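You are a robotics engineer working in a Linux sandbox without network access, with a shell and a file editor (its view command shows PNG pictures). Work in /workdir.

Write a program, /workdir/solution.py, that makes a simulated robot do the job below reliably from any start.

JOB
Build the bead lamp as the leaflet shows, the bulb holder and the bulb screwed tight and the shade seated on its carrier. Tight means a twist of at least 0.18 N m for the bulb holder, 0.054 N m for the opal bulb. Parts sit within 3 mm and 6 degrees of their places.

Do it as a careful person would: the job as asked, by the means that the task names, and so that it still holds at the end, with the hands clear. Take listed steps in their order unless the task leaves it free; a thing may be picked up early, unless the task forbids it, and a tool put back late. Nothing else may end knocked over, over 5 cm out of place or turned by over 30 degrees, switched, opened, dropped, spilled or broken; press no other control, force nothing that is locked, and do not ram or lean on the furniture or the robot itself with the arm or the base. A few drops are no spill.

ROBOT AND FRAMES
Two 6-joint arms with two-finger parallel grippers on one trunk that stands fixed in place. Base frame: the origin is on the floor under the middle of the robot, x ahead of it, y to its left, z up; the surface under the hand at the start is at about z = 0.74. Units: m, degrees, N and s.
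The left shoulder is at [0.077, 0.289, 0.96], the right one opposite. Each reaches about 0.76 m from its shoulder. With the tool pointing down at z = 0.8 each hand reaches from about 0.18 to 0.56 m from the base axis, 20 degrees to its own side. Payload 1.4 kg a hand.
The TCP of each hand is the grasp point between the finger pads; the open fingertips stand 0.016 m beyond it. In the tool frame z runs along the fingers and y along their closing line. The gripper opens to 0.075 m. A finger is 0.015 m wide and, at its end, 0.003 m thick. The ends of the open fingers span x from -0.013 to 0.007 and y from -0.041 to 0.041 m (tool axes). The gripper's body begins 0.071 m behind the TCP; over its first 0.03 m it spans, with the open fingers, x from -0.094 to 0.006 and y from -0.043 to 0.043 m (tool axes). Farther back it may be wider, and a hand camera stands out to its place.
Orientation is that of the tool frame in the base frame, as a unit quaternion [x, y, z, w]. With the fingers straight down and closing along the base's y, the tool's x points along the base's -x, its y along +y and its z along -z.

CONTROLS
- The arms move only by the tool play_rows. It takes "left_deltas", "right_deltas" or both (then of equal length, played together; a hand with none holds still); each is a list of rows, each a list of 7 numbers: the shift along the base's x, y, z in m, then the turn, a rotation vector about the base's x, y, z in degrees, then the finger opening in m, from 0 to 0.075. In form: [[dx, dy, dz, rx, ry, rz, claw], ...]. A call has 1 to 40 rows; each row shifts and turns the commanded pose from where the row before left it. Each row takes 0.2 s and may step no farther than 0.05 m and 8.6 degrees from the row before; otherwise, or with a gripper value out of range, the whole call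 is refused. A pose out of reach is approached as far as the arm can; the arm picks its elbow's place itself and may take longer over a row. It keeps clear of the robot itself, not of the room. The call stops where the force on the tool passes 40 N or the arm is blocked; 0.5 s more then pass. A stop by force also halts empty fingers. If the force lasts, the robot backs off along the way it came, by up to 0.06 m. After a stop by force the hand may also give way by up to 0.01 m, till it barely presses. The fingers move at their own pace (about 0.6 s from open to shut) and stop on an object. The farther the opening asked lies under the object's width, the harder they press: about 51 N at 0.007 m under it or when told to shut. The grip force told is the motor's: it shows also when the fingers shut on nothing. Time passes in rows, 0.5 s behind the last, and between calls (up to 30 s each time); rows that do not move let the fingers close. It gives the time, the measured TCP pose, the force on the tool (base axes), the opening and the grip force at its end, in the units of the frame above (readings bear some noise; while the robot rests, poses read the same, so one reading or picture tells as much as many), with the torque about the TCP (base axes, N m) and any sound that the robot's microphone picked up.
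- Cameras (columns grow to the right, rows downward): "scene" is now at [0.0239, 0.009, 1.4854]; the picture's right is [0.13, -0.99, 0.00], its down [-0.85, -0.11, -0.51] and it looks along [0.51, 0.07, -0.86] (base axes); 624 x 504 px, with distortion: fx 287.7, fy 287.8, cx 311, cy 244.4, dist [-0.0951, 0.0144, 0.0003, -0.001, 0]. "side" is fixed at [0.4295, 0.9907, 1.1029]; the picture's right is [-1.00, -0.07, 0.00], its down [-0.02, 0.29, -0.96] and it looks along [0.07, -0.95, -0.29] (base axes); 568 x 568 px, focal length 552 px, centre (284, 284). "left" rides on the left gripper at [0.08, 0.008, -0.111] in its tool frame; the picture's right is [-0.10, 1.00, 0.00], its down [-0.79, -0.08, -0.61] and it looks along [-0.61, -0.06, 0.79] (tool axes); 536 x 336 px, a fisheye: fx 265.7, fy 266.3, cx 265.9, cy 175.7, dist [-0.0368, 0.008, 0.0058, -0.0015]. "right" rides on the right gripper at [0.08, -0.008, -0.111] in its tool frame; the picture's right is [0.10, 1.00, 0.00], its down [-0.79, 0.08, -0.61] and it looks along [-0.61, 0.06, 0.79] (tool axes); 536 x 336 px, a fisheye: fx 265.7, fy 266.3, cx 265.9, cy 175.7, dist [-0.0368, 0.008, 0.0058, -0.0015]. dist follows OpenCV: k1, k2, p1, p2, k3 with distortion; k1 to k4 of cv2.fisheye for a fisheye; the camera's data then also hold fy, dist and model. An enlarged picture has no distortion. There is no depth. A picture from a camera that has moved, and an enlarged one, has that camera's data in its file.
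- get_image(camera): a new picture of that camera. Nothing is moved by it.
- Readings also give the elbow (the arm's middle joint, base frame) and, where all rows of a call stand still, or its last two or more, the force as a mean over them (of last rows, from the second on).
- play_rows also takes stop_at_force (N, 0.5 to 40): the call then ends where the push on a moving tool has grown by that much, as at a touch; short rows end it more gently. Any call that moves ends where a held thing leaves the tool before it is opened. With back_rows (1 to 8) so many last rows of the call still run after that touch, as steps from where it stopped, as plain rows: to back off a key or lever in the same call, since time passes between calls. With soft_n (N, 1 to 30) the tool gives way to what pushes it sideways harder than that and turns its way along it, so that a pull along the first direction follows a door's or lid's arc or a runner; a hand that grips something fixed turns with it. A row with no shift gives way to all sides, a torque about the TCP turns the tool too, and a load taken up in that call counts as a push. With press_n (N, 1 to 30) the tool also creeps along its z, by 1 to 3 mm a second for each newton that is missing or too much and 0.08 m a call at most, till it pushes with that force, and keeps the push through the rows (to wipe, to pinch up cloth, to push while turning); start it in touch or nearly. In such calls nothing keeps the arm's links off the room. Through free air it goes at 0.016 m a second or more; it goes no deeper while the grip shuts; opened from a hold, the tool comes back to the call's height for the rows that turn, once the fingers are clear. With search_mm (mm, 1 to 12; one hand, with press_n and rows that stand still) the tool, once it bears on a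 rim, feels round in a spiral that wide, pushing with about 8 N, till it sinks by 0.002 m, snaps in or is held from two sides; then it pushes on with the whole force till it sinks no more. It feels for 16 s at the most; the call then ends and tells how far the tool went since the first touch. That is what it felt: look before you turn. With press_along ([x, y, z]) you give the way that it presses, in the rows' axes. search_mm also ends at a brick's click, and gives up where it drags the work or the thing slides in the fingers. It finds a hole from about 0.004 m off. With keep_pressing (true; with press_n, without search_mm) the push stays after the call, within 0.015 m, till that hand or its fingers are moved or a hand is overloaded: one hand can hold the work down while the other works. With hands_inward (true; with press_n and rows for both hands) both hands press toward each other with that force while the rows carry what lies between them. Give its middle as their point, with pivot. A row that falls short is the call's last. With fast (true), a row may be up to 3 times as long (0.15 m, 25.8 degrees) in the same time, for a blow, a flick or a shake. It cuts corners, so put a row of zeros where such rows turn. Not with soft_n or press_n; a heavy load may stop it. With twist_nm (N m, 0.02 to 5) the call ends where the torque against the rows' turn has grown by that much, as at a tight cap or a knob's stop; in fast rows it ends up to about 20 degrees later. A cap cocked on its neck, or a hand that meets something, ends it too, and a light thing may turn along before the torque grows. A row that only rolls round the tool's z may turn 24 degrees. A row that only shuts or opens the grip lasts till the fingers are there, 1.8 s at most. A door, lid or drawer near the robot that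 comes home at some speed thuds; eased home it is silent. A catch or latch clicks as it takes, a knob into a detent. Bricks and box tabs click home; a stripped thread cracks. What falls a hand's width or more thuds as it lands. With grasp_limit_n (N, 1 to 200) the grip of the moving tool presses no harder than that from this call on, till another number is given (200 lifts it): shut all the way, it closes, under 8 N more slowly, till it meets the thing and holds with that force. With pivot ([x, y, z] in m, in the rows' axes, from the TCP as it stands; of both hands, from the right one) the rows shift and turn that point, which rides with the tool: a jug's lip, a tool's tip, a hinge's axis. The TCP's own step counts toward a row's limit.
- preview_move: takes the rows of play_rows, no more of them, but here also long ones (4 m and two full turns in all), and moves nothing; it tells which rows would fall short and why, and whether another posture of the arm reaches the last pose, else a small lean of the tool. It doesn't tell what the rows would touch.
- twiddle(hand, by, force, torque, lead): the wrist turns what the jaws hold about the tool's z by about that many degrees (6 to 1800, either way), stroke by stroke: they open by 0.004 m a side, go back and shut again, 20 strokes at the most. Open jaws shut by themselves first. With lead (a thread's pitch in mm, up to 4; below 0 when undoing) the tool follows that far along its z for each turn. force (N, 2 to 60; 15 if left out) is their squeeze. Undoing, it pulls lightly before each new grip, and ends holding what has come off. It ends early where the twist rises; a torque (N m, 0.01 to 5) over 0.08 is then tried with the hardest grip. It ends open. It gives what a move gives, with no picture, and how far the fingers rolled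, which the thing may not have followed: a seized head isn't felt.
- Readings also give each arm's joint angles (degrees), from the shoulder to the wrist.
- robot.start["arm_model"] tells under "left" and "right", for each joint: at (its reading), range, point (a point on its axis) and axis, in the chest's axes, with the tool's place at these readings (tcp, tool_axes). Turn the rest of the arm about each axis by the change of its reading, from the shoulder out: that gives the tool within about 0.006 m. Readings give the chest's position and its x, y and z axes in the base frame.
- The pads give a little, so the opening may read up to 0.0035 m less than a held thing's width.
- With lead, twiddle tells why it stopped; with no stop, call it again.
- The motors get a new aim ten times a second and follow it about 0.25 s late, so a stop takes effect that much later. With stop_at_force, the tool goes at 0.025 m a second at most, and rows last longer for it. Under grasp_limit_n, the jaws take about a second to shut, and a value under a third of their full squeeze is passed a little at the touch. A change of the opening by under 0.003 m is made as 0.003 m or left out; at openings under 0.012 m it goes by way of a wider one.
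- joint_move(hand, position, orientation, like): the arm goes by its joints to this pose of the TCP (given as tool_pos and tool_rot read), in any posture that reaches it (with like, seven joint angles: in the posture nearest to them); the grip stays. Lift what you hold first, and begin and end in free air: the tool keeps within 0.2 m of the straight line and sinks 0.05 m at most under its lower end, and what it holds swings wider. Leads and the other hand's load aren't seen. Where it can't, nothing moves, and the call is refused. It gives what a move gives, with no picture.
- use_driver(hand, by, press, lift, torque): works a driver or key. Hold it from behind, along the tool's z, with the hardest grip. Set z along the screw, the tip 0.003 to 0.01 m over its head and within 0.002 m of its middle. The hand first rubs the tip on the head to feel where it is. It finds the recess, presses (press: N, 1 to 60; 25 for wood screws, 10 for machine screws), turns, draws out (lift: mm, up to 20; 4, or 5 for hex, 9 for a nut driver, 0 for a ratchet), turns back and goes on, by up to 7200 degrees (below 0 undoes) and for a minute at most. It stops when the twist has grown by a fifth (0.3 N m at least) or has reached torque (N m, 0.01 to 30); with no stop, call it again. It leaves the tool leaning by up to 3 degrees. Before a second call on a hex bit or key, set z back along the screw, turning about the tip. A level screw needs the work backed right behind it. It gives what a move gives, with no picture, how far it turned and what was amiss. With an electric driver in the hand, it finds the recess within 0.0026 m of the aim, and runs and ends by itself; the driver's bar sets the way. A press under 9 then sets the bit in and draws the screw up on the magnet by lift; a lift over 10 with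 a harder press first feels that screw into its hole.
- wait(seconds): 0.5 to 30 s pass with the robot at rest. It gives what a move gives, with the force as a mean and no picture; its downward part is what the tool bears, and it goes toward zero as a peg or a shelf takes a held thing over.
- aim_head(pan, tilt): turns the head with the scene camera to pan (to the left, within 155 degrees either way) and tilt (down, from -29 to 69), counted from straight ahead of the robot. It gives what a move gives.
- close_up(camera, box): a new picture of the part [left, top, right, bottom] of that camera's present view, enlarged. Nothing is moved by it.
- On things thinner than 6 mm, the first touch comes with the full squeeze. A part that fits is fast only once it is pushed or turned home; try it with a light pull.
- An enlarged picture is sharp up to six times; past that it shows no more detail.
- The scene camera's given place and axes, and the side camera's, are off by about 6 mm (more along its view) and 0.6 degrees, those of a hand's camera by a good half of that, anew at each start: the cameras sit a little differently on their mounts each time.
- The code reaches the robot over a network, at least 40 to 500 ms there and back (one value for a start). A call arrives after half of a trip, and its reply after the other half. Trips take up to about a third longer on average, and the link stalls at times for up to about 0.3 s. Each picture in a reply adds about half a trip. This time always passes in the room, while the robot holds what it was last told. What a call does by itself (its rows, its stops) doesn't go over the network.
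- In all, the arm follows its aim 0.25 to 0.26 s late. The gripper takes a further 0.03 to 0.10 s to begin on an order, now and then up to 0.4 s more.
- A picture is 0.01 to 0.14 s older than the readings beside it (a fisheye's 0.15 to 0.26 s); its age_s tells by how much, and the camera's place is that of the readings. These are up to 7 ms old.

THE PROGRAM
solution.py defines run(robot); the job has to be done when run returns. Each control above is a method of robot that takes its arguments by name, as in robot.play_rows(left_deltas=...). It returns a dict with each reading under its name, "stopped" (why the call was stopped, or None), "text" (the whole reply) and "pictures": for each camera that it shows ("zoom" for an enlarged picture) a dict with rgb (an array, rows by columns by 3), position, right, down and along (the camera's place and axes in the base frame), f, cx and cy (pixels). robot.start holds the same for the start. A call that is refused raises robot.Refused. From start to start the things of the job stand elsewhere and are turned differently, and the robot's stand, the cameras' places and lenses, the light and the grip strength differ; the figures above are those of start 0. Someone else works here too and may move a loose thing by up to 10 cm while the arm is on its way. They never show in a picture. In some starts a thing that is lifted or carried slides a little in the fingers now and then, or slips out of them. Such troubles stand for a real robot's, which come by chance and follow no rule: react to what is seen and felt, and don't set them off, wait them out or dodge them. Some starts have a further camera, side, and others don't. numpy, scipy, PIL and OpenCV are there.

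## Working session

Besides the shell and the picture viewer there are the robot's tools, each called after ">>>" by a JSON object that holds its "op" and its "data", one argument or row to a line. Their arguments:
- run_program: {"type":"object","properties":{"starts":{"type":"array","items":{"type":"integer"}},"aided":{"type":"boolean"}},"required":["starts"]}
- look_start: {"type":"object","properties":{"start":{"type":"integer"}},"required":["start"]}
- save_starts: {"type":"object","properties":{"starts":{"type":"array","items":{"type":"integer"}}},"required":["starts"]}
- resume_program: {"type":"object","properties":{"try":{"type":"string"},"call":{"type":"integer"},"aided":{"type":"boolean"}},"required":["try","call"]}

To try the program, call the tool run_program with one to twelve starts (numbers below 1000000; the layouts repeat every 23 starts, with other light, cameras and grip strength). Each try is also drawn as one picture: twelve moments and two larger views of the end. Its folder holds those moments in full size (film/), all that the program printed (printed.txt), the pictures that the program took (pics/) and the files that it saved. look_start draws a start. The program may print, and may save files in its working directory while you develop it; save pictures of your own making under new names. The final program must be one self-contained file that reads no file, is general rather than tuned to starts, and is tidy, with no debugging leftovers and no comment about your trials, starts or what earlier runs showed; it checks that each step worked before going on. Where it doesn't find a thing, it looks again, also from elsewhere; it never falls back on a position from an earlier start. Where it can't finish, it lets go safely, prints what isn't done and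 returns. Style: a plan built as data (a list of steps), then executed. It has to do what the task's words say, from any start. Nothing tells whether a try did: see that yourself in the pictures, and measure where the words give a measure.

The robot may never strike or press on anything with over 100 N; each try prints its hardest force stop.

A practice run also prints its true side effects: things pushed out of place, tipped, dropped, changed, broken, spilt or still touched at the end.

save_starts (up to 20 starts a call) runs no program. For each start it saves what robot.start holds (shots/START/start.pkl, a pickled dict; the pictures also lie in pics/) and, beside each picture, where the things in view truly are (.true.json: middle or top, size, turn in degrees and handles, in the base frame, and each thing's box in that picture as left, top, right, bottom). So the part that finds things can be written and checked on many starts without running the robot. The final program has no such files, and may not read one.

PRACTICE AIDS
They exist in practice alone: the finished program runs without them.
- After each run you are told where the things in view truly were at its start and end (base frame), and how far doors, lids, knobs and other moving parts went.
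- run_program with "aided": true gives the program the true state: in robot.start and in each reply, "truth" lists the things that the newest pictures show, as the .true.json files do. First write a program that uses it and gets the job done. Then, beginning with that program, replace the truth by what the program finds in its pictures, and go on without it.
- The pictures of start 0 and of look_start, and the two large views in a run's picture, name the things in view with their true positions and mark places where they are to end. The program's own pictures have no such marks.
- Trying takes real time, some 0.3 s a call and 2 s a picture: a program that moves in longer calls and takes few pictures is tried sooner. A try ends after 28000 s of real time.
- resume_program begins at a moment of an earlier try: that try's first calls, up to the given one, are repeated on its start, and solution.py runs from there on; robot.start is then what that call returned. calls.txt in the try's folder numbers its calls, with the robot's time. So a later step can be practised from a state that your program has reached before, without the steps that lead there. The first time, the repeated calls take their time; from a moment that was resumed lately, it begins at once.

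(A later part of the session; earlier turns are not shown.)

>>> {"op": "run_program", "data": {
  "starts": [65,66,72,73,74,75,76,77,78,79,80,82],
  "aided": true
}}

```text
start 65: the program ran to its end; ended at 1185 s after 682 calls; force stops 0; side effects: none; picture: runs/032_start65/film.png
truly, at the start (base frame, m): weighted lamp foot middle [0.487, 0.048, 0.825], turned 28.0 degrees; blue lamp bead middle [0.269, 0.14, 0.759], turned 157.0 degrees; cream lamp bead middle [0.309, 0.317, 0.756], turned 81.0 degrees; red lamp bead middle [0.37, 0.181, 0.754], turned -72.0 degrees; green lamp bead middle [0.528, 0.198, 0.752], turned 53.0 degrees; brass shade carrier middle [0.376, 0.504, 0.748], turned 53.0 degrees; coiled rope shade middle [0.265, -0.199, 0.806], turned -6.0 degrees; bulb holder middle [0.308, -0.053, 0.753], turned 32.0 degrees; opal bulb middle [0.554, -0.14, 0.757], turned 152.0 degrees; drilled bulb block middle [0.47, -0.13, 0.751], turned -90.0 degrees
truly, at the end (base frame, m): weighted lamp foot middle [0.297, 0.009, 0.825], turned -18.0 degrees; blue lamp bead middle [0.296, 0.009, 0.781], turned 116.0 degrees; cream lamp bead middle [0.297, 0.009, 0.816], turned -17.0 degrees; red lamp bead middle [0.297, 0.009, 0.847], turned -126.0 degrees; green lamp bead middle [0.296, 0.009, 0.874], turned 0.0 degrees; brass shade carrier middle [0.297, 0.009, 0.894], turned -38.0 degrees; coiled rope shade middle [0.297, 0.009, 0.955], turned -18.0 degrees; bulb holder middle [0.297, 0.009, 0.923], turned -128.0 degrees; opal bulb middle [0.297, 0.009, 0.962], turned -93.0 degrees
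TROUBLE t=1089 the fingers missed the shade @ cover>hover>fetch>take
The lamp is built.

start 66: the program ran to its end; ended at 1097 s after 664 calls; force stops 0; side effects: none; picture: runs/032_start66/film.png
truly, at the start (base frame, m): weighted lamp foot middle [0.424, 0.224, 0.825], turned 112.0 degrees; blue lamp bead middle [0.275, 0.094, 0.759], turned 114.0 degrees; cream lamp bead middle [0.524, 0.069, 0.756], turned -146.0 degrees; red lamp bead middle [0.576, 0.153, 0.754], turned -39.0 degrees; green lamp bead middle [0.581, 0.249, 0.752], turned -51.0 degrees; brass shade carrier middle [0.495, 0.59, 0.748], turned -46.0 degrees; coiled rope shade middle [0.44, -0.261, 0.806], turned -55.0 degrees; bulb holder middle [0.355, 0.039, 0.753], turned -52.0 degrees; opal bulb middle [0.386, -0.053, 0.757], turned 64.0 degrees; drilled bulb block middle [0.47, -0.03, 0.751], turned -90.0 degrees
truly, at the end (base frame, m): weighted lamp foot middle [0.288, -0.115, 0.825], turned 54.0 degrees; blue lamp bead middle [0.289, -0.114, 0.781], turned 49.0 degrees; cream lamp bead middle [0.288, -0.115, 0.816], turned 162.0 degrees; red lamp bead middle [0.288, -0.115, 0.847], turned -120.0 degrees; green lamp bead middle [0.288, -0.115, 0.874], turned -121.0 degrees; brass shade carrier middle [0.288, -0.115, 0.894], turned -127.0 degrees; coiled rope shade middle [0.287, -0.115, 0.955], turned -26.0 degrees; bulb holder middle [0.288, -0.115, 0.923], turned 89.0 degrees; opal bulb middle [0.288, -0.115, 0.962], turned -62.0 degrees
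TROUBLE t=427 the holder slipped out of the fingers @ screw>thread>hover>travel>follow>follow>play
The lamp is built.

start 72: the program ran to its end; ended at 1002 s after 608 calls; force stops 0; side effects: none; picture: runs/032_start72/film.png
truly, at the start (base frame, m): weighted lamp foot middle [0.495, 0.123, 0.825], turned 175.0 degrees; blue lamp bead middle [0.37, 0.364, 0.759], turned -16.0 degrees; cream lamp bead middle [0.458, 0.252, 0.756], turned -97.0 degrees; red lamp bead middle [0.284, 0.201, 0.754], turned -145.0 degrees; green lamp bead middle [0.536, 0.312, 0.752], turned -123.0 degrees; brass shade carrier middle [0.415, 0.577, 0.748], turned 116.0 degrees; coiled rope shade middle [0.527, -0.219, 0.806], turned 41.0 degrees; bulb holder middle [0.36, 0.148, 0.753], turned -137.0 degrees; opal bulb middle [0.297, -0.142, 0.757], turned -44.0 degrees; drilled bulb block middle [0.47, -0.03, 0.751], turned -90.0 degrees
truly, at the end (base frame, m): weighted lamp foot middle [0.3, 0.029, 0.825], turned 144.0 degrees; blue lamp bead middle [0.3, 0.03, 0.781], turned -80.0 degrees; cream lamp bead middle [0.299, 0.03, 0.816], turned -130.0 degrees; red lamp bead middle [0.3, 0.03, 0.847], turned -148.0 degrees; green lamp bead middle [0.3, 0.029, 0.874], turned -176.0 degrees; brass shade carrier middle [0.3, 0.029, 0.894], turned -18.0 degrees; coiled rope shade middle [0.301, 0.028, 0.955], turned 80.0 degrees; bulb holder middle [0.3, 0.029, 0.923], turned 49.0 degrees; opal bulb middle [0.3, 0.029, 0.962], turned 105.0 degrees
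The lamp is built.

start 73: the program ran to its end; ended at 1312 s after 814 calls; force stops 0; side effects: none; picture: runs/032_start73/film.png
truly, at the start (base frame, m): weighted lamp foot middle [0.613, 0.02, 0.825], turned 29.0 degrees; blue lamp bead middle [0.378, 0.028, 0.759], turned -100.0 degrees; cream lamp bead middle [0.486, 0.201, 0.756], turned 135.0 degrees; red lamp bead middle [0.57, 0.253, 0.754], turned 109.0 degrees; green lamp bead middle [0.405, 0.158, 0.752], turned 71.0 degrees; brass shade carrier middle [0.465, 0.396, 0.748], turned 175.0 degrees; coiled rope shade middle [0.439, -0.233, 0.806], turned -86.0 degrees; bulb holder middle [0.456, -0.005, 0.753], turned -80.0 degrees; opal bulb middle [0.666, -0.169, 0.757], turned -168.0 degrees; drilled bulb block middle [0.57, -0.18, 0.751], turned -90.0 degrees
truly, at the end (base frame, m): weighted lamp foot middle [0.381, -0.106, 0.825], turned -16.0 degrees; blue lamp bead middle [0.381, -0.106, 0.781], turned -133.0 degrees; cream lamp bead middle [0.381, -0.106, 0.816], turned 100.0 degrees; red lamp bead middle [0.381, -0.105, 0.847], turned 75.0 degrees; green lamp bead middle [0.381, -0.105, 0.874], turned 45.0 degrees; brass shade carrier middle [0.381, -0.106, 0.894], turned 86.0 degrees; coiled rope shade middle [0.382, -0.105, 0.955], turned -72.0 degrees; bulb holder middle [0.381, -0.106, 0.923], turned -176.0 degrees; opal bulb middle [0.381, -0.106, 0.962], turned 106.0 degrees
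TROUBLE t=394 the red won't go onto the lamp @ thread>enter
The lamp is built.

start 74: the program ran to its end; ended at 868 s after 520 calls; force stops 0; side effects: none; picture: runs/032_start74/film.png
truly, at the start (base frame, m): weighted lamp foot middle [0.463, 0.098, 0.825], turned -31.0 degrees; blue lamp bead middle [0.539, 0.269, 0.759], turned -180.0 degrees; cream lamp bead middle [0.35, 0.304, 0.756], turned -150.0 degrees; red lamp bead middle [0.446, 0.317, 0.754], turned 10.0 degrees; green lamp bead middle [0.594, 0.089, 0.752], turned 105.0 degrees; brass shade carrier middle [0.492, 0.568, 0.748], turned 96.0 degrees; coiled rope shade middle [0.525, -0.26, 0.806], turned 86.0 degrees; bulb holder middle [0.407, -0.045, 0.753], turned 150.0 degrees; opal bulb middle [0.351, -0.191, 0.757], turned -89.0 degrees; drilled bulb block middle [0.52, -0.08, 0.751], turned -90.0 degrees
truly, at the end (base frame, m): weighted lamp foot middle [0.387, 0.134, 0.825], turned -33.0 degrees; blue lamp bead middle [0.387, 0.134, 0.781], turned 148.0 degrees; cream lamp bead middle [0.387, 0.135, 0.816], turned 177.0 degrees; red lamp bead middle [0.387, 0.134, 0.847], turned -22.0 degrees; green lamp bead middle [0.387, 0.134, 0.874], turned 103.0 degrees; brass shade carrier middle [0.387, 0.134, 0.894], turned 13.0 degrees; coiled rope shade middle [0.387, 0.134, 0.955], turned 155.0 degrees; bulb holder middle [0.387, 0.134, 0.923], turned -156.0 degrees; opal bulb middle [0.387, 0.134, 0.962], turned -132.0 degrees
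TROUBLE t=29 the foot is not where it was @ stand>bring>fetch>take
The lamp is built.

start 75: the program ran to its end; ended at 1134 s after 639 calls; force stops 0; side effects: none; picture: runs/032_start75/film.png
truly, at the start (base frame, m): weighted lamp foot middle [0.45, 0.12, 0.825], turned -90.0 degrees; blue lamp bead middle [0.288, 0.27, 0.759], turned 71.0 degrees; cream lamp bead middle [0.404, 0.233, 0.756], turned -7.0 degrees; red lamp bead middle [0.564, 0.26, 0.754], turned -97.0 degrees; green lamp bead middle [0.327, 0.068, 0.752], turned -104.0 degrees; brass shade carrier middle [0.4, 0.512, 0.748], turned -142.0 degrees; coiled rope shade middle [0.562, -0.247, 0.806], turned 131.0 degrees; bulb holder middle [0.582, 0.069, 0.753], turned -178.0 degrees; opal bulb middle [0.556, -0.062, 0.757], turned 22.0 degrees; drilled bulb block middle [0.47, -0.03, 0.751], turned -90.0 degrees; leaflet middle [0.735, 0.372, 0.873], turned -86.0 degrees
truly, at the end (base frame, m): weighted lamp foot middle [0.329, -0.2, 0.825], turned -142.0 degrees; blue lamp bead middle [0.329, -0.199, 0.781], turned 0.0 degrees; cream lamp bead middle [0.329, -0.2, 0.816], turned -86.0 degrees; red lamp bead middle [0.329, -0.199, 0.847], turned -171.0 degrees; green lamp bead middle [0.329, -0.199, 0.874], turned -155.0 degrees; brass shade carrier middle [0.329, -0.199, 0.894], turned 158.0 degrees; coiled rope shade middle [0.33, -0.198, 0.955], turned 119.0 degrees; bulb holder middle [0.329, -0.2, 0.923], turned 29.0 degrees; opal bulb middle [0.329, -0.2, 0.962], turned 100.0 degrees
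TROUBLE t=91 the lamp is not where it was @ thread>hover>see_over_lamp
The lamp is built.

start 76: the program ran to its end; ended at 1138 s after 756 calls; force stops 0; side effects: none; picture: runs/032_start76/film.png
truly, at the start (base frame, m): weighted lamp foot middle [0.593, 0.052, 0.825], turned -58.0 degrees; blue lamp bead middle [0.396, 0.17, 0.759], turned -17.0 degrees; cream lamp bead middle [0.543, 0.268, 0.756], turned -159.0 degrees; red lamp bead middle [0.549, 0.186, 0.754], turned -99.0 degrees; green lamp bead middle [0.44, 0.282, 0.752], turned -96.0 degrees; brass shade carrier middle [0.541, 0.444, 0.748], turned 130.0 degrees; coiled rope shade middle [0.514, -0.369, 0.806], turned -75.0 degrees; bulb holder middle [0.502, -0.101, 0.753], turned 62.0 degrees; opal bulb middle [0.75, -0.09, 0.757], turned -18.0 degrees; drilled bulb block middle [0.57, -0.13, 0.751], turned -90.0 degrees
truly, at the end (base frame, m): weighted lamp foot middle [0.384, -0.006, 0.825], turned -72.0 degrees; blue lamp bead middle [0.384, -0.006, 0.781], turned -17.0 degrees; cream lamp bead middle [0.384, -0.006, 0.816], turned 155.0 degrees; red lamp bead middle [0.383, -0.006, 0.847], turned -131.0 degrees; green lamp bead middle [0.383, -0.006, 0.874], turned -139.0 degrees; brass shade carrier middle [0.383, -0.006, 0.894], turned 104.0 degrees; coiled rope shade middle [0.384, -0.004, 0.955], turned -83.0 degrees; bulb holder middle [0.384, -0.006, 0.923], turned -173.0 degrees; opal bulb middle [0.384, -0.006, 0.962], turned 161.0 degrees
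TROUBLE t=78 the lamp is not where it was @ thread>hover>see_over_lamp
The lamp is built.

start 77: the program ran to its end; ended at 1427 s after 867 calls; force stops 0; side effects: none; picture: runs/032_start77/film.png
truly, at the start (base frame, m): weighted lamp foot middle [0.513, 0.0, 0.825], turned 76.0 degrees; blue lamp bead middle [0.51, 0.248, 0.759], turned -88.0 degrees; cream lamp bead middle [0.532, 0.386, 0.756], turned -20.0 degrees; red lamp bead middle [0.387, 0.146, 0.754], turned -119.0 degrees; green lamp bead middle [0.419, -0.141, 0.752], turned 89.0 degrees; brass shade carrier middle [0.464, 0.541, 0.748], turned -11.0 degrees; coiled rope shade middle [0.432, -0.307, 0.806], turned -120.0 degrees; bulb holder middle [0.678, -0.358, 0.753], turned 22.0 degrees; opal bulb middle [0.688, -0.126, 0.757], turned 70.0 degrees; drilled bulb block middle [0.57, -0.13, 0.751], turned -90.0 degrees
truly, at the end (base frame, m): weighted lamp foot middle [0.378, 0.024, 0.825], turned 86.0 degrees; blue lamp bead middle [0.377, 0.023, 0.781], turned -138.0 degrees; cream lamp bead middle [0.378, 0.023, 0.816], turned -86.0 degrees; red lamp bead middle [0.378, 0.023, 0.847], turned -136.0 degrees; green lamp bead middle [0.378, 0.023, 0.874], turned 101.0 degrees; brass shade carrier middle [0.378, 0.023, 0.894], turned -93.0 degrees; coiled rope shade middle [0.378, 0.025, 0.955], turned -71.0 degrees; bulb holder middle [0.378, 0.024, 0.923], turned -107.0 degrees; opal bulb middle [0.378, 0.024, 0.962], turned 165.0 degrees
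TROUBLE t=947 the bulb won't go onto the lamp @ screw>thread>enter
The lamp is built.

start 78: the program ran to its end; ended at 1172 s after 600 calls; force stops 0; side effects: none; picture: runs/032_start78/film.png
truly, at the start (base frame, m): weighted lamp foot middle [0.463, 0.089, 0.825], turned -167.0 degrees; blue lamp bead middle [0.421, 0.331, 0.759], turned -101.0 degrees; cream lamp bead middle [0.594, 0.15, 0.756], turned -53.0 degrees; red lamp bead middle [0.317, 0.189, 0.754], turned -153.0 degrees; green lamp bead middle [0.445, 0.209, 0.752], turned 77.0 degrees; brass shade carrier middle [0.452, 0.54, 0.748], turned -120.0 degrees; coiled rope shade middle [0.407, -0.219, 0.806], turned 6.0 degrees; bulb holder middle [0.431, -0.044, 0.753], turned -88.0 degrees; opal bulb middle [0.656, 0.0, 0.757], turned 91.0 degrees; drilled bulb block middle [0.52, -0.08, 0.751], turned -90.0 degrees
truly, at the end (base frame, m): weighted lamp foot middle [0.345, 0.081, 0.825], turned 174.0 degrees; blue lamp bead middle [0.345, 0.081, 0.781], turned -151.0 degrees; cream lamp bead middle [0.345, 0.081, 0.816], turned -75.0 degrees; red lamp bead middle [0.345, 0.081, 0.847], turned -143.0 degrees; green lamp bead middle [0.345, 0.081, 0.874], turned 42.0 degrees; brass shade carrier middle [0.345, 0.081, 0.894], turned -169.0 degrees; coiled rope shade middle [0.345, 0.082, 0.955], turned 2.0 degrees; bulb holder middle [0.345, 0.081, 0.923], turned -150.0 degrees; opal bulb middle [0.345, 0.081, 0.962], turned 141.0 degrees
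TROUBLE t=70 the blue is not where it was @ thread>hover>fetch>take
The lamp is built.

start 79: the program ran to its end; ended at 1363 s after 905 calls; force stops 0; side effects: none; picture: runs/032_start79/film.png
truly, at the start (base frame, m): weighted lamp foot middle [0.425, 0.159, 0.825], turned -172.0 degrees; blue lamp bead middle [0.292, 0.274, 0.759], turned 53.0 degrees; cream lamp bead middle [0.606, 0.317, 0.756], turned 151.0 degrees; red lamp bead middle [0.276, 0.169, 0.754], turned -96.0 degrees; green lamp bead middle [0.614, 0.215, 0.752], turned -151.0 degrees; brass shade carrier middle [0.375, 0.443, 0.748], turned 164.0 degrees; coiled rope shade middle [0.469, -0.215, 0.806], turned -50.0 degrees; bulb holder middle [0.539, 0.128, 0.753], turned 124.0 degrees; opal bulb middle [0.458, -0.091, 0.757], turned 82.0 degrees; drilled bulb block middle [0.563, -0.035, 0.751], turned -116.0 degrees
truly, at the end (base frame, m): weighted lamp foot middle [0.291, -0.004, 0.825], turned 120.0 degrees; blue lamp bead middle [0.29, -0.003, 0.781], turned -18.0 degrees; cream lamp bead middle [0.291, -0.003, 0.816], turned 79.0 degrees; red lamp bead middle [0.291, -0.004, 0.847], turned -131.0 degrees; green lamp bead middle [0.291, -0.004, 0.874], turned 154.0 degrees; brass shade carrier middle [0.291, -0.004, 0.894], turned 64.0 degrees; coiled rope shade middle [0.292, -0.003, 0.955], turned -25.0 degrees; bulb holder middle [0.291, -0.004, 0.923], turned 60.0 degrees; opal bulb middle [0.291, -0.004, 0.962], turned 120.0 degrees
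TROUBLE t=32 the foot is not where it was @ stand>bring>fetch>take
TROUBLE t=58 the foot slipped out of the fingers @ stand>bring>put_down>travel>follow>follow>play
TROUBLE t=263 the blue won't go onto the lamp @ thread>enter
TROUBLE t=967 the bulb slipped out of the fingers @ screw>thread>hover>fetch>take>move>follow>follow>play
TROUBLE t=1285 the shade slipped out of the fingers @ cover>hover>travel>follow>follow>play
The lamp is built.

start 80: the program ran to its end; ended at 1143 s after 703 calls; force stops 0; side effects: none; picture: runs/032_start80/film.png
truly, at the start (base frame, m): weighted lamp foot middle [0.475, 0.134, 0.825], turned -179.0 degrees; blue lamp bead middle [0.277, 0.019, 0.759], turned 154.0 degrees; cream lamp bead middle [0.5, 0.265, 0.756], turned -10.0 degrees; red lamp bead middle [0.348, 0.211, 0.754], turned -18.0 degrees; green lamp bead middle [0.28, 0.36, 0.752], turned 148.0 degrees; brass shade carrier middle [0.447, 0.473, 0.748], turned 66.0 degrees; coiled rope shade middle [0.355, -0.337, 0.806], turned 130.0 degrees; bulb holder middle [0.387, -0.042, 0.753], turned -77.0 degrees; opal bulb middle [0.619, -0.059, 0.757], turned -70.0 degrees; drilled bulb block middle [0.47, -0.08, 0.751], turned -90.0 degrees; leaflet middle [0.76, 0.244, 0.873], turned -85.0 degrees
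truly, at the end (base frame, m): weighted lamp foot middle [0.288, -0.126, 0.825], turned 132.0 degrees; blue lamp bead middle [0.288, -0.126, 0.781], turned 120.0 degrees; cream lamp bead middle [0.288, -0.126, 0.816], turned -72.0 degrees; red lamp bead middle [0.288, -0.126, 0.847], turned -49.0 degrees; green lamp bead middle [0.288, -0.126, 0.874], turned 0.0 degrees; brass shade carrier middle [0.288, -0.126, 0.894], turned -40.0 degrees; coiled rope shade middle [0.288, -0.126, 0.955], turned 121.0 degrees; bulb holder middle [0.288, -0.126, 0.923], turned -179.0 degrees; opal bulb middle [0.288, -0.126, 0.962], turned 127.0 degrees
TROUBLE t=429 the holder slipped out of the fingers @ screw>thread>hover>fetch>take>move>follow>follow>play
TROUBLE t=467 the holder slipped out of the fingers @ screw>thread>hover>fetch>take>move>follow>follow>play
The lamp is built.

start 82: the program ran to its end; ended at 1182 s after 656 calls; force stops 0; side effects: none; picture: runs/032_start82/film.png
truly, at the start (base frame, m): weighted lamp foot middle [0.518, 0.062, 0.825], turned -5.0 degrees; blue lamp bead middle [0.642, 0.109, 0.759], turned 100.0 degrees; cream lamp bead middle [0.389, 0.167, 0.756], turned 113.0 degrees; red lamp bead middle [0.418, 0.26, 0.754], turned 13.0 degrees; green lamp bead middle [0.715, 0.001, 0.752], turned 125.0 degrees; brass shade carrier middle [0.503, 0.472, 0.748], turned 62.0 degrees; coiled rope shade middle [0.567, -0.372, 0.806], turned -42.0 degrees; bulb holder middle [0.374, 0.059, 0.753], turned 155.0 degrees; opal bulb middle [0.383, -0.093, 0.757], turned 119.0 degrees; drilled bulb block middle [0.57, -0.18, 0.751], turned -90.0 degrees
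truly, at the end (base frame, m): weighted lamp foot middle [0.379, -0.11, 0.825], turned -25.0 degrees; blue lamp bead middle [0.38, -0.11, 0.781], turned 50.0 degrees; cream lamp bead middle [0.38, -0.11, 0.816], turned 76.0 degrees; red lamp bead middle [0.379, -0.109, 0.847], turned -52.0 degrees; green lamp bead middle [0.379, -0.11, 0.874], turned 95.0 degrees; brass shade carrier middle [0.379, -0.11, 0.894], turned -21.0 degrees; coiled rope shade middle [0.38, -0.109, 0.955], turned -13.0 degrees; bulb holder middle [0.379, -0.11, 0.923], turned 78.0 degrees; opal bulb middle [0.379, -0.11, 0.962], turned 175.0 degrees
TROUBLE t=1088 the shade slipped out of the fingers @ cover>hover>fetch>take>move>follow>follow>play
The lamp is built.
```

```bash
cd /workdir; for d in runs/032_*; do echo "$d $(grep '^STROKE' $d/log.txt | grep True | awk '{n=NF; printf "%s ... %s %s %s | ", $2, $(n-2), $(n-1), $n}')"; done; echo; grep -n -E '^(look|>>|TROUBLE|STEP)' runs/032_start73/log.txt | awk '/STEP cream/{f=1} f{print} /STEP red/{exit}' | cut -c1-260 | head -70
```

```text
runs/032_start65 holder ... 0.31, 0.42, 0.52] | bulb ... 0.15, 0.37, 0.4] | 
runs/032_start66 holder ... 0.17, 0.48, 0.5] | bulb ... 0.04, 0.44, 0.38] | 
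runs/032_start72 holder ... 0.29, 0.62, 0.58] | bulb ... 0.14, 0.28, 0.42] | 
runs/032_start73 holder ... 0.2, 0.49, 0.57] | bulb ... 0.18, 0.44, 0.23] | 
runs/032_start74 holder ... 0.32, 0.67, 0.55] | bulb ... 0.17, 0.37, 0.36] | 
runs/032_start75 holder ... 0.21, 0.4, 0.41] | bulb ... 0.14, 0.52, 0.49] | 
runs/032_start76 holder ... True [0.46, 0.52] | bulb ... 0.15, 0.41, 0.41] | 
runs/032_start77 holder ... 0.27, 0.59, 0.59] | bulb ... 0.13, 0.32, 0.46] | 
runs/032_start78 holder ... 0.18, 0.4, 0.45] | bulb ... 0.11, 0.35, 0.45] | 
runs/032_start79 holder ... 0.29, 0.58, 0.72] | bulb ... 0.09, 0.42, 0.44] | 
runs/032_start80 holder ... [0.17, 0.42, 0.46] | bulb ... [0.0, 0.43, 0.4] | 
runs/032_start82 holder ... 0.28, 0.56, 0.63] | bulb ... 0.16, 0.47, 0.43] | 

175:STEP cream True t=225 dt=61 real=327 cpu=33
177:>> take  left red  
180:look28 l [-0.5, -0.8, -1.0, -0.1, 0.1, -0.1] red93 bul71 car80  {'red': [-0.7, -1.9, 0.0]} 0.2s | cre off [-0.0, -0.0] lev 60.0 tilt 0.0 ERR [0.0, 0.0, 0.5] tilt 0 yaw 101.0/-15.0 ft 0
183:look29 l [-0.2, 0.2, -0.5, -0.0, 0.1, -0.0] red100 bul60 car80   0.1s | cre off [-0.0, -0.0] lev 60.0 tilt 0.0 ERR [0.0, 0.0, 0.5] tilt 0 yaw 101.0/-15.0 ft 0
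189:look30 l [-0.4, -0.1, -0.5, -0.0, 0.1, 0.0] red96 car88 grip [2.1, 0.2, -3.2, 0.0, 0.8, -0.0]  0.2s 
192:>> call_watcher  left  
195:look31 l [-0.2, 0.0, -0.1, 0.1, 0.0, -0.0] r [-0.0, -0.1, 0.5, 0.2, -0.2, -0.1] red94 cre98 foo96 gre95 hol88 sha97 blo96 car16 blu62 bul82 grip [0.2, 0.0, -0.3, -0.1, -0.7, 0.1]  1.5s | red off [-1.7, -2.6] lev 197.4 tilt 0.8 ERR [-1.8, 2.5, 2.0] tilt 1 y
198:look32 l [0.3, 0.2, 0.0, -0.0, -0.0, 0.0] r [-0.1, -0.2, -0.5, 0.0, 0.0, 0.0] red96 cre95 foo96 gre95 hol90 sha96 blo96 car16 blu78 bul87 grip [-0.1, 0.0, 0.1, -0.0, -0.3, 0.0]  0.9s | red off [0.8, 0.9] lev 182.3 tilt 0.3 ERR [-2.3, 2.9, 1.8] tilt 0 yaw 6
199:>> enter  
200:>> align     
213:look33 l [0.3, 0.3, -0.5, 0.0, 0.0, -0.0] r [-0.4, -0.0, -0.6, -0.0, 0.0, 0.1] red97 cre96 foo98 gre95 hol83 sha96 blo96 car16 blu81 bul84 grip [-0.2, -0.0, 0.1, 0.1, -0.7, -0.0]  1.0s | red off [1.0, -0.8] lev 175.2 tilt 0.5 ERR [-2.1, 2.3, 1.6] tilt 0 ya
218:look34 l [0.1, -0.2, 0.2, -0.1, -0.0, 0.0] r [-0.1, 0.0, -0.3, 0.0, 0.0, 0.0] red97 cre95 foo97 gre95 hol81 sha96 blo95 car16 blu84 bul86 grip [-0.1, -0.0, 0.0, -0.0, -0.4, 0.0]  0.9s | red off [0.3, -0.3] lev 175.0 tilt 0.6 ERR [-1.8, 2.8, 1.4] tilt 1 yaw
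221:look35 l [0.4, 0.1, 0.1, 0.0, -0.1, -0.0] r [-0.2, 0.1, -0.1, -0.0, 0.0, 0.0] red94 cre95 foo96 gre95 hol86 sha97 blo97 car16 blu79 bul79 grip [0.4, 0.1, -0.4, -0.1, 1.7, 0.1]  0.9s | red off [2.9, -3.7] lev 170.6 tilt 0.1 ERR [-2.1, 2.3, 1.1] tilt 2 yaw 6
224:look36 l [-0.2, -0.3, 0.1, -0.0, -0.0, -0.1] r [-0.1, 0.2, -0.2, -0.0, 0.0, 0.0] red94 cre94 foo97 gre95 hol90 sha96 blo96 car16 blu82 bul89 grip [0.4, -0.0, -0.2, -0.0, 1.1, 0.0]  0.9s | red off [4.1, -5.5] lev 170.6 tilt 1.1 ERR [-2.1, 2.7, 1.0] tilt 0 y
227:look37 l [-0.3, 0.1, 0.1, 0.0, 0.1, -0.0] r [-0.3, 0.2, -0.0, 0.0, -0.0, -0.0] red97 cre98 foo95 gre95 hol81 sha97 blo96 car16 blu61 bul86 grip [-0.0, 0.0, 0.0, -0.0, 0.0, 0.0]  0.8s | red off [3.8, -5.7] lev 184.5 tilt 0.8 ERR [-2.3, 2.5, 1.1] tilt 0 yaw 
228:>> align     
237:look38 l [-0.1, 0.1, -0.5, 0.0, 0.0, -0.0] r [0.2, 0.0, -0.0, 0.0, -0.0, 0.0] red95 cre96 foo98 gre89 hol89 sha96 blo93 car16 blu76 bul85 grip [-0.0, 0.0, 0.0, -0.0, -0.0, 0.0]  1.0s | red off [-0.6, 0.8] lev 171.9 tilt 0.4 ERR [-1.6, 2.7, 1.3] tilt 1 yaw 
240:look39 l [0.0, -0.2, 0.2, 0.0, -0.1, -0.1] r [0.3, 0.1, -0.0, 0.0, 0.0, 0.0] red97 cre95 foo97 gre95 hol86 sha96 blo95 car16 blu79 bul84 grip [-0.0, -0.0, -0.0, 0.1, 0.1, -0.0]  0.9s | red off [2.3, -3.5] lev 170.8 tilt 1.5 ERR [-1.9, 2.8, 1.2] tilt 0 yaw 
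243:look40 l [-0.1, -0.2, 0.2, -0.1, 0.1, 0.0] r [-0.1, 0.1, -0.0, 0.0, -0.0, -0.0] red94 cre93 foo97 gre95 hol81 sha97 blo96 car16 blu78 bul84 grip [0.1, -0.0, -0.1, -0.0, 0.5, 0.0]  1.0s | red off [3.3, -4.5] lev 170.7 tilt 1.7 ERR [-1.9, 2.9, 1.1] tilt 0 ya
246:look41 l [-0.0, 0.4, -0.1, 0.2, -0.0, -0.1] r [-0.2, 0.0, 0.1, -0.0, -0.0, 0.0] red96 cre98 foo96 gre95 hol82 sha96 blo96 car16 blu61 bul88 grip [0.1, -0.0, -0.0, 0.0, 0.4, 0.0]  0.8s | red off [4.1, -2.0] lev 181.8 tilt 0.7 ERR [-2.0, 3.1, 1.3] tilt 0 yaw
247:>> align     
260:look42 l [-0.2, 0.3, -0.7, 0.1, 0.0, -0.0] r [0.1, 0.1, -0.0, 0.0, -0.0, 0.0] red93 cre95 foo98 gre95 hol86 sha96 blo93 car16 blu78 bul84 grip [0.0, 0.0, 0.0, -0.0, -0.0, 0.0]  1.0s | red off [-0.4, 0.8] lev 171.2 tilt 0.3 ERR [-2.3, 2.8, 0.6] tilt 1 yaw 6
263:look43 l [0.5, -0.2, 0.6, -0.1, -0.1, 0.1] r [-0.2, 0.0, -0.1, 0.0, -0.0, 0.0] red94 cre95 foo98 gre95 hol86 sha96 blo96 car16 blu77 bul86 grip [0.0, -0.0, -0.0, 0.0, 0.0, -0.0]  1.0s | red off [3.3, -3.7] lev 170.7 tilt 1.9 ERR [-2.0, 2.7, 1.1] tilt 1 yaw
266:look44 l [0.2, -0.1, 0.2, -0.1, -0.0, 0.0] r [-0.1, 0.1, 0.0, 0.0, -0.0, -0.0] red92 cre92 foo98 gre95 hol84 sha96 blo95 car16 blu75 bul85 grip [0.4, 0.0, -0.4, -0.0, 1.1, 0.1]  1.0s | red off [3.8, -4.6] lev 170.7 tilt 1.4 ERR [-2.4, 2.7, 1.2] tilt 1 yaw 
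269:look45 l [-0.3, 0.0, -0.1, 0.1, 0.0, -0.1] r [-0.2, 0.1, 0.1, -0.0, -0.0, 0.0] red90 cre97 foo96 gre95 hol83 sha96 blo98 car16 blu67 bul86 grip [0.2, 0.0, -0.1, -0.0, 0.7, 0.0]  1.0s | red off [2.7, -4.0] lev 181.4 tilt 0.2 ERR [-2.3, 3.0, 1.0] tilt 1 yaw 
270:>> align     
281:look46 l [-0.2, 0.0, -0.3, 0.0, 0.1, -0.0] r [0.2, -0.0, -0.1, 0.0, 0.0, 0.0] red92 cre96 foo98 gre95 hol90 sha96 blo96 car15 blu81 bul86 grip [-0.0, -0.0, 0.0, 0.0, -0.1, 0.0]  0.9s | red off [-1.6, 1.8] lev 173.8 tilt 0.3 ERR [-1.7, 2.8, 1.2] tilt 1 yaw 
284:look47 l [0.2, 0.3, -0.2, 0.0, -0.0, 0.1] r [-0.0, -0.0, -0.0, 0.0, -0.0, -0.0] red94 cre92 foo97 gre95 hol90 sha97 blo96 car16 blu81 bul86 grip [-0.0, 0.0, 0.0, 0.0, -0.0, 0.0]  0.9s | red off [-1.4, 0.3] lev 169.4 tilt 0.7 ERR [-2.5, 2.4, 0.8] tilt 1 yaw
287:look48 l [-0.2, -0.1, -0.0, -0.0, 0.0, -0.0] r [0.0, 0.0, 0.0, -0.0, -0.0, 0.0] red93 cre93 foo98 gre95 hol95 sha96 blo96 car16 blu77 bul89 grip [-0.0, 0.0, -0.0, 0.0, 0.0, 0.0]  0.9s | red off [-1.4, 0.6] lev 168.9 tilt 0.9 ERR [-2.5, 1.7, 1.3] tilt 1 yaw
290:look49 l [-0.0, -0.2, -0.1, 0.0, -0.0, -0.1] r [-0.0, 0.0, 0.0, 0.0, 0.0, 0.0] red92 cre96 foo95 gre95 hol86 sha96 blo96 car16 blu81 bul88 grip [-0.0, -0.0, -0.0, -0.0, -0.0, 0.0]  1.1s | red off [-2.6, 0.8] lev 180.0 tilt 0.6 ERR [-2.6, 2.0, 0.4] tilt 0 y
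291:>> align     
300:look50 l [-0.0, -0.1, -0.0, -0.0, 0.0, 0.0] r [0.0, 0.0, -0.0, 0.0, -0.0, 0.0] red92 cre95 foo97 gre95 hol83 sha96 blo94 car16 blu78 bul83 grip [-0.0, 0.0, 0.0, 0.0, -0.0, 0.0]  0.9s | red off [0.3, 0.3] lev 174.7 tilt 0.2 ERR [-1.7, 2.3, 1.2] tilt 1 yaw 6
303:look51 l [0.2, -0.1, 0.3, -0.0, -0.1, 0.0] r [0.1, 0.1, 0.0, -0.0, 0.0, 0.0] red93 cre95 foo97 gre95 hol87 sha96 blo96 car16 blu61 bul87 grip [0.1, -0.0, -0.1, -0.0, 0.1, 0.0]  0.9s | red off [4.5, -4.8] lev 170.7 tilt 1.6 ERR [-2.7, 2.5, 1.2] tilt 1 yaw 6
306:look52 l [-0.0, -0.2, 0.4, -0.1, 0.0, 0.0] r [0.0, 0.0, -0.1, 0.0, -0.0, -0.0] red93 cre94 foo97 gre95 hol84 sha96 blo94 car16 blu67 bul84 grip [0.1, 0.0, -0.1, 0.0, 0.3, 0.0]  0.9s | red off [6.0, -6.6] lev 170.9 tilt 2.4 ERR [-2.3, 1.9, 0.4] tilt 2 yaw 6
309:look53 l [-0.2, 0.3, -0.2, 0.1, 0.0, -0.0] r [-0.2, -0.0, 0.1, -0.0, -0.0, -0.0] red93 cre93 foo95 gre95 hol90 sha97 blo97 car16 blu67 bul84 grip [0.0, 0.0, -0.0, 0.0, 0.0, 0.0]  0.9s | red off [5.6, -6.0] lev 181.2 tilt 1.7 ERR [-2.6, 2.4, 0.7] tilt 2 yaw
310:>> align     
315:look54 l [-0.0, -0.0, -0.1, -0.0, 0.0, -0.0] r [0.2, -0.1, -0.1, 0.0, 0.0, 0.0] red90 cre95 foo97 gre95 hol86 sha96 blo95 car16 blu78 bul87 grip [-0.1, -0.0, 0.1, 0.0, -0.2, -0.0]  0.8s | red off [-0.4, 1.0] lev 174.3 tilt 0.5 ERR [-2.3, 2.1, 1.7] tilt 0 y
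318:look55 l [0.5, 0.5, -0.2, 0.1, -0.1, 0.1] r [-0.2, 0.1, 0.1, -0.0, 0.0, -0.0] red91 cre95 foo98 gre95 hol81 sha96 blo93 car15 blu67 bul85 grip [0.1, -0.0, -0.0, 0.0, 0.0, 0.0]  0.9s | red off [4.0, -2.7] lev 170.8 tilt 1.7 ERR [-2.2, 1.7, 1.3] tilt 1 yaw 6
321:look56 l [0.1, -0.1, 0.1, -0.0, -0.0, -0.0] r [-0.0, 0.1, 0.0, -0.0, -0.0, -0.0] red93 cre93 foo96 gre95 hol93 sha96 blo96 car16 blu67 bul82 grip [0.0, 0.0, -0.1, 0.0, 0.1, 0.0]  0.9s | red off [5.3, -4.4] lev 171.0 tilt 2.5 ERR [-2.1, 2.0, 0.4] tilt 2 yaw
324:look57 l [-0.1, 0.1, 0.1, 0.1, -0.0, -0.0] r [-0.3, 0.2, 0.0, -0.0, -0.0, -0.0] red91 cre94 foo96 gre95 hol82 sha96 blo95 car16 blu67 bul83 grip [0.1, -0.0, -0.0, 0.0, 0.3, 0.0]  0.9s | red off [4.6, -4.3] lev 181.6 tilt 1.7 ERR [-2.7, 2.0, 1.2] tilt 2 yaw
325:TROUBLE t=394 the red won't go onto the lamp @ thread>enter
326:>> recover 
327:>> free_hand  right
328:>> free_hand  left
333:>> put_down  left 
336:look58 l [-0.2, 0.2, -0.5, 0.1, -0.0, -0.1] red97 blo100 bul69 hol86 grip [-0.7, 0.1, 0.9, -0.0, -0.3, 0.0]  0.2s 
344:look59 l [0.3, -0.3, -0.1, -0.1, -0.1, -0.0] red100 blo97 bul47 hol81  {'red': [3.4, -1.0, 0.0]} 0.2s | cre off [0.0, -0.0] lev 60.0 tilt 0.0 ERR [-0.0, 0.0, 0.5] tilt 0 yaw 101.0/-15.0 ft 0
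348:>> take  left red  
351:look60 l [-0.3, 0.4, 0.0, 0.0, 0.0, -0.0] red93 cre100 foo100 hol79 sha96 blo84 blu47   0.3s | cre off [0.2, 0.0] lev 59.9 tilt 0.1 ERR [0.2, -0.0, 0.5] tilt 0 yaw 101.0/-15.0 ft 0
354:look61 l [-0.0, -0.1, -0.4, 0.0, -0.0, 0.0] red100 foo86 hol81 sha100 blo100   0.1s | cre off [0.0, 0.0] lev 60.0 tilt 0.0 ERR [-0.0, -0.0, 0.5] tilt 0 yaw 101.0/-15.0 ft 0
360:look62 l [-0.2, -0.3, -0.2, 0.0, -0.0, -0.1] red97 foo100 hol87 sha100 blo97 bul46 grip [1.5, -0.2, -2.4, 0.2, -0.1, -0.2]  0.3s 
363:>> call_watcher  left  
366:look63 l [-0.6, 0.2, -0.6, 0.1, 0.2, 0.0] r [-0.2, 0.3, 1.4, 0.1, -0.2, -0.0] red96 cre93 foo91 gre89 sha96 blo98 car16 blu50 bul83 grip [-1.3, -0.2, 1.7, -0.2, -0.2, 0.1]  1.3s | red off [1.4, -2.2] lev 199.4 tilt 0.9 ERR [0.2, -0.1, 0.9] tilt 1 yaw 76.0/
369:look64 l [0.3, 0.1, -0.0, 0.0, -0.1, 0.0] r [-0.1, 0.1, -0.2, -0.0, 0.0, 0.0] red95 cre95 foo90 gre89 sha95 blo95 car16 blu74 bul89 grip [-0.1, -0.0, 0.1, 0.1, 0.1, -0.1]  0.8s | red off [-0.9, -0.2] lev 182.7 tilt 0.3 ERR [0.2, -0.3, 0.1] tilt 0 yaw 76.0/
370:>> enter  
371:>> align     
382:look65 l [-0.3, -0.2, -0.4, 0.0, 0.0, -0.1] r [-0.0, 0.2, -0.8, -0.0, 0.0, 0.1] red97 cre93 foo95 gre94 sha94 blo96 car16 blu73 bul87 grip [-0.0, 0.0, -0.2, 0.0, -0.6, -0.0]  1.0s | red off [-0.5, 0.1] lev 172.5 tilt 0.6 ERR [-0.5, -0.8, -0.2] tilt 0 yaw 7
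385:look66 l [0.3, 0.2, 0.0, -0.0, -0.0, 0.1] r [-0.0, 0.1, -0.3, -0.0, 0.0, -0.0] red96 cre89 foo95 gre94 sha96 blo94 car14 blu56 bul88 grip [0.2, -0.0, -0.2, -0.1, 0.4, 0.1]  1.0s | red off [-0.6, 0.8] lev 162.9 tilt 0.1 ERR [-0.6, -0.2, 0.3] tilt 0 yaw 77.0
388:>> lower  left
394:>> seen_on_lamp   red
395:look67 l [-0.1, 0.2, 0.0, -0.1, 0.0, -0.0] red99 cre96 foo88 hol85 sha98 blo94 blu97 bul88   0.6s | red off [0.0, 0.2] lev 92.9 tilt 1.0 ERR [-0.0, -0.6, 0.3] tilt 0 yaw 77.0/-15.0 ft 0
396:STEP red True t=477 dt=253 real=878 cpu=72
```

```bash
cd /workdir; rm -f view/a.png; python3 -c "
import cv2,numpy as np
a=cv2.imread('runs/032_start73/look034.jpg');b=cv2.imread('runs/032_start73/look065.jpg');print(a.shape,b.shape)
h=min(a.shape[1],b.shape[1])
cv2.imwrite('view/a.png',np.vstack([a[:,:h],b[:,:h]]))"; cat src/g_look.py | sed -n 85,200p
```

```text
(536, 2144, 3) (536, 2144, 3)
            self.arm.mount = inv(self.hand.T) @ view.T
        view.T = self.hand.T @ self.arm.mount

    def learn(self):
        """Correct the arm and its grip by where the pictures were found to be taken from."""
        if self.free is not None:
            self.arm.model.learn(*self.state, self.hand.T, self.free.cov)
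        if self.arm.held is not None:
            self.arm.grip = inv(self.hand.T) @ self.arm.held.T


def with_cap(share, views, bulb, others):
    """The bulb's share, with its cap counting for half where that is in view: the globe fits at any turn."""
    met = []
    for view in views:
        _, uv, normal, colour = outline(view, bulb, others)
        cap, gain = colour == "steel", view.f / np.linalg.norm(bulb.at(0) - view.T[:3, 3])
        if cap.any():
            met += list(snap(view, uv[cap], normal[cap], colour[cap], max(2.5, 0.001 * gain), gain)[1] > 0.3)
    return share if len(met) < 12 else (share + np.mean(met)) / 2


def match(room, eyes, slip=0.0):
    """Move the cameras and the things in view till their outlines lie on the pictures' edges.

    slip (m) is how far a held thing may have moved in the fingers. Gives for each thing
    in view the share of its outline that was seen where it is now taken to be."""
    views = [view for eye in eyes for view in eye.views]
    hands = [eye.hand for eye in eyes] + [arm.hand for arm in room.arms if all(arm is not e.arm for e in eyes)]
    everything = list(room.things.values()) + hands + room.fixtures[1:]
    pairs = [(v, t) for v in views for t in room.things.values() if len(outline(v, t, everything)[0]) >= 10]
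    before = [(member, member.T) for member in views + everything]
    shares = {}
    for _ in range(3):
        for member, T in before:
            member.T = T
        seen, frees = {thing for _, thing in pairs}, []
        doubts = [thing.doubt for thing in seen] + [slip]
        for eye in eyes:
            held = [] if eye.arm.held is None else [eye.arm.held]
            eye.free = Free(eye.views + [eye.hand] + held, eye.hand.T[:3, 3], eye.prior)
            frees += [eye.free] + [gripped(thing, eye.hand.T, slip) for thing in held]
            doubts.append(math.sqrt(np.trace(eye.prior[:3, :3]) + 0.04 * np.trace(eye.prior[3:, 3:])))
        if not pairs:
            break
        lamp = [thing for thing in room.standing() if thing in room.lamp]
        frees += [resting([thing], thing.doubt) for thing in room.standing() if thing in seen and thing not in lamp]
        if seen.intersection(lamp):
            frees += [resting(lamp, lamp[0].doubt)] + [fitted(thing) for thing in lamp[1:] if thing in seen]
        search = min(2.5 * max(doubts), 0.04) if max(doubts) > 0.0028 else 0.0
        reaches = (0.008, 0.004, 0.002, 0.001) if search > 0.02 else (0.004, 0.002, 0.001, 0.0006)
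        result = dict(zip(pairs, fit(pairs, frees, everything, search, reaches)))
        for thing in seen:
            met = np.array([value for pair, value in result.items() if pair[1] is thing])
            shares[thing] = float(met[:, 0] @ met[:, 1] / max(1, met[:, 1].sum()))
        kept = [pair for pair in pairs if shares[pair[1]] > 0.4]
        if len(kept) == len(pairs):
            break
        pairs = kept
    for thing in shares:
        if thing.name == "bulb":
            shares[thing] = with_cap(shares[thing], views, thing, everything)
    return shares, everything


def swings(T, point, axes, span, step):
    """Pose T turned about a point by up to span degrees about each of the axes."""
    turns = itertools.product(np.radians(np.arange(-span, span + 1, step)), repeat=len(axes))
    R = rot(np.array(list(turns)) @ np.array(axes))
    return pose(R, point - R @ point) @ T


def guess(room, views, thing, others):
    """The likeliest other pose of a thing, from slipping in the fingers or turning where it rests."""
    arm, search, poses = room.bearer(thing), 0.012, thing.T[None]
    if arm is not None and thing.name == "bulb":
        across = unit(np.cross(arm.T[:3, 1], thing.axis))
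        poses = swings(thing.T, thing.at(GLOBE), [across, np.cross(across, thing.axis)], 64, 8)
        globe, *stem = thing.pieces
        thing, search = Thing("bulb", [Piece(globe.hull.points, None)] + stem, thing.T), 0.004
    elif arm is not None:
        poses = swings(thing.T, arm.T[:3, 3], [arm.T[:3, 1]], 36, 6)
    elif thing.name == "carrier":
        poses = swings(thing.T, thing.at(0), [UP], 45, 3)
    elif abs(thing.axis[2]) < 0.9:
        poses = swings(thing.T, thing.at(GLOBE) if thing.name == "bulb" else thing.centre, [UP], 48, 6)
    return ranked(views, thing, poses, others, search, 6.0)[0]


def look(room, arms, sought=None, close=None, slip=0.0):
    """Look through the arms' cameras and correct the arms, what they hold and the things in view.

    The sought thing is tried in other poses too. Gives the shares as match does."""
    room.square_up()
    eyes = [Eye(room, arm, close) for arm in arms]
    shares, everything = match(room, eyes, slip)
    if sought is not None and shares.get(sought, 1.0) < (0.8 if sought.name == "bulb" else 0.65):
        first = [(member, member.T) for member in everything + [v for eye in eyes for v in eye.views]]
        sought.T, sought.doubt = guess(room, [eye.views[-1] for eye in eyes], sought, everything), 0.006
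        again = match(room, eyes, max(slip, 0.005))[0]
        if again.get(sought, 0.0) > shares[sought]:
            shares = again
        else:
            for member, T in first:
                member.T = T
    for eye in eyes:
        eye.learn()
    for thing, share in shares.items():
        if share > 0.6 and min(np.linalg.norm(thing.centre - eye.views[0].T[:3, 3]) for eye in eyes) < 0.35:
            thing.doubt = 0.001
    return shares
```

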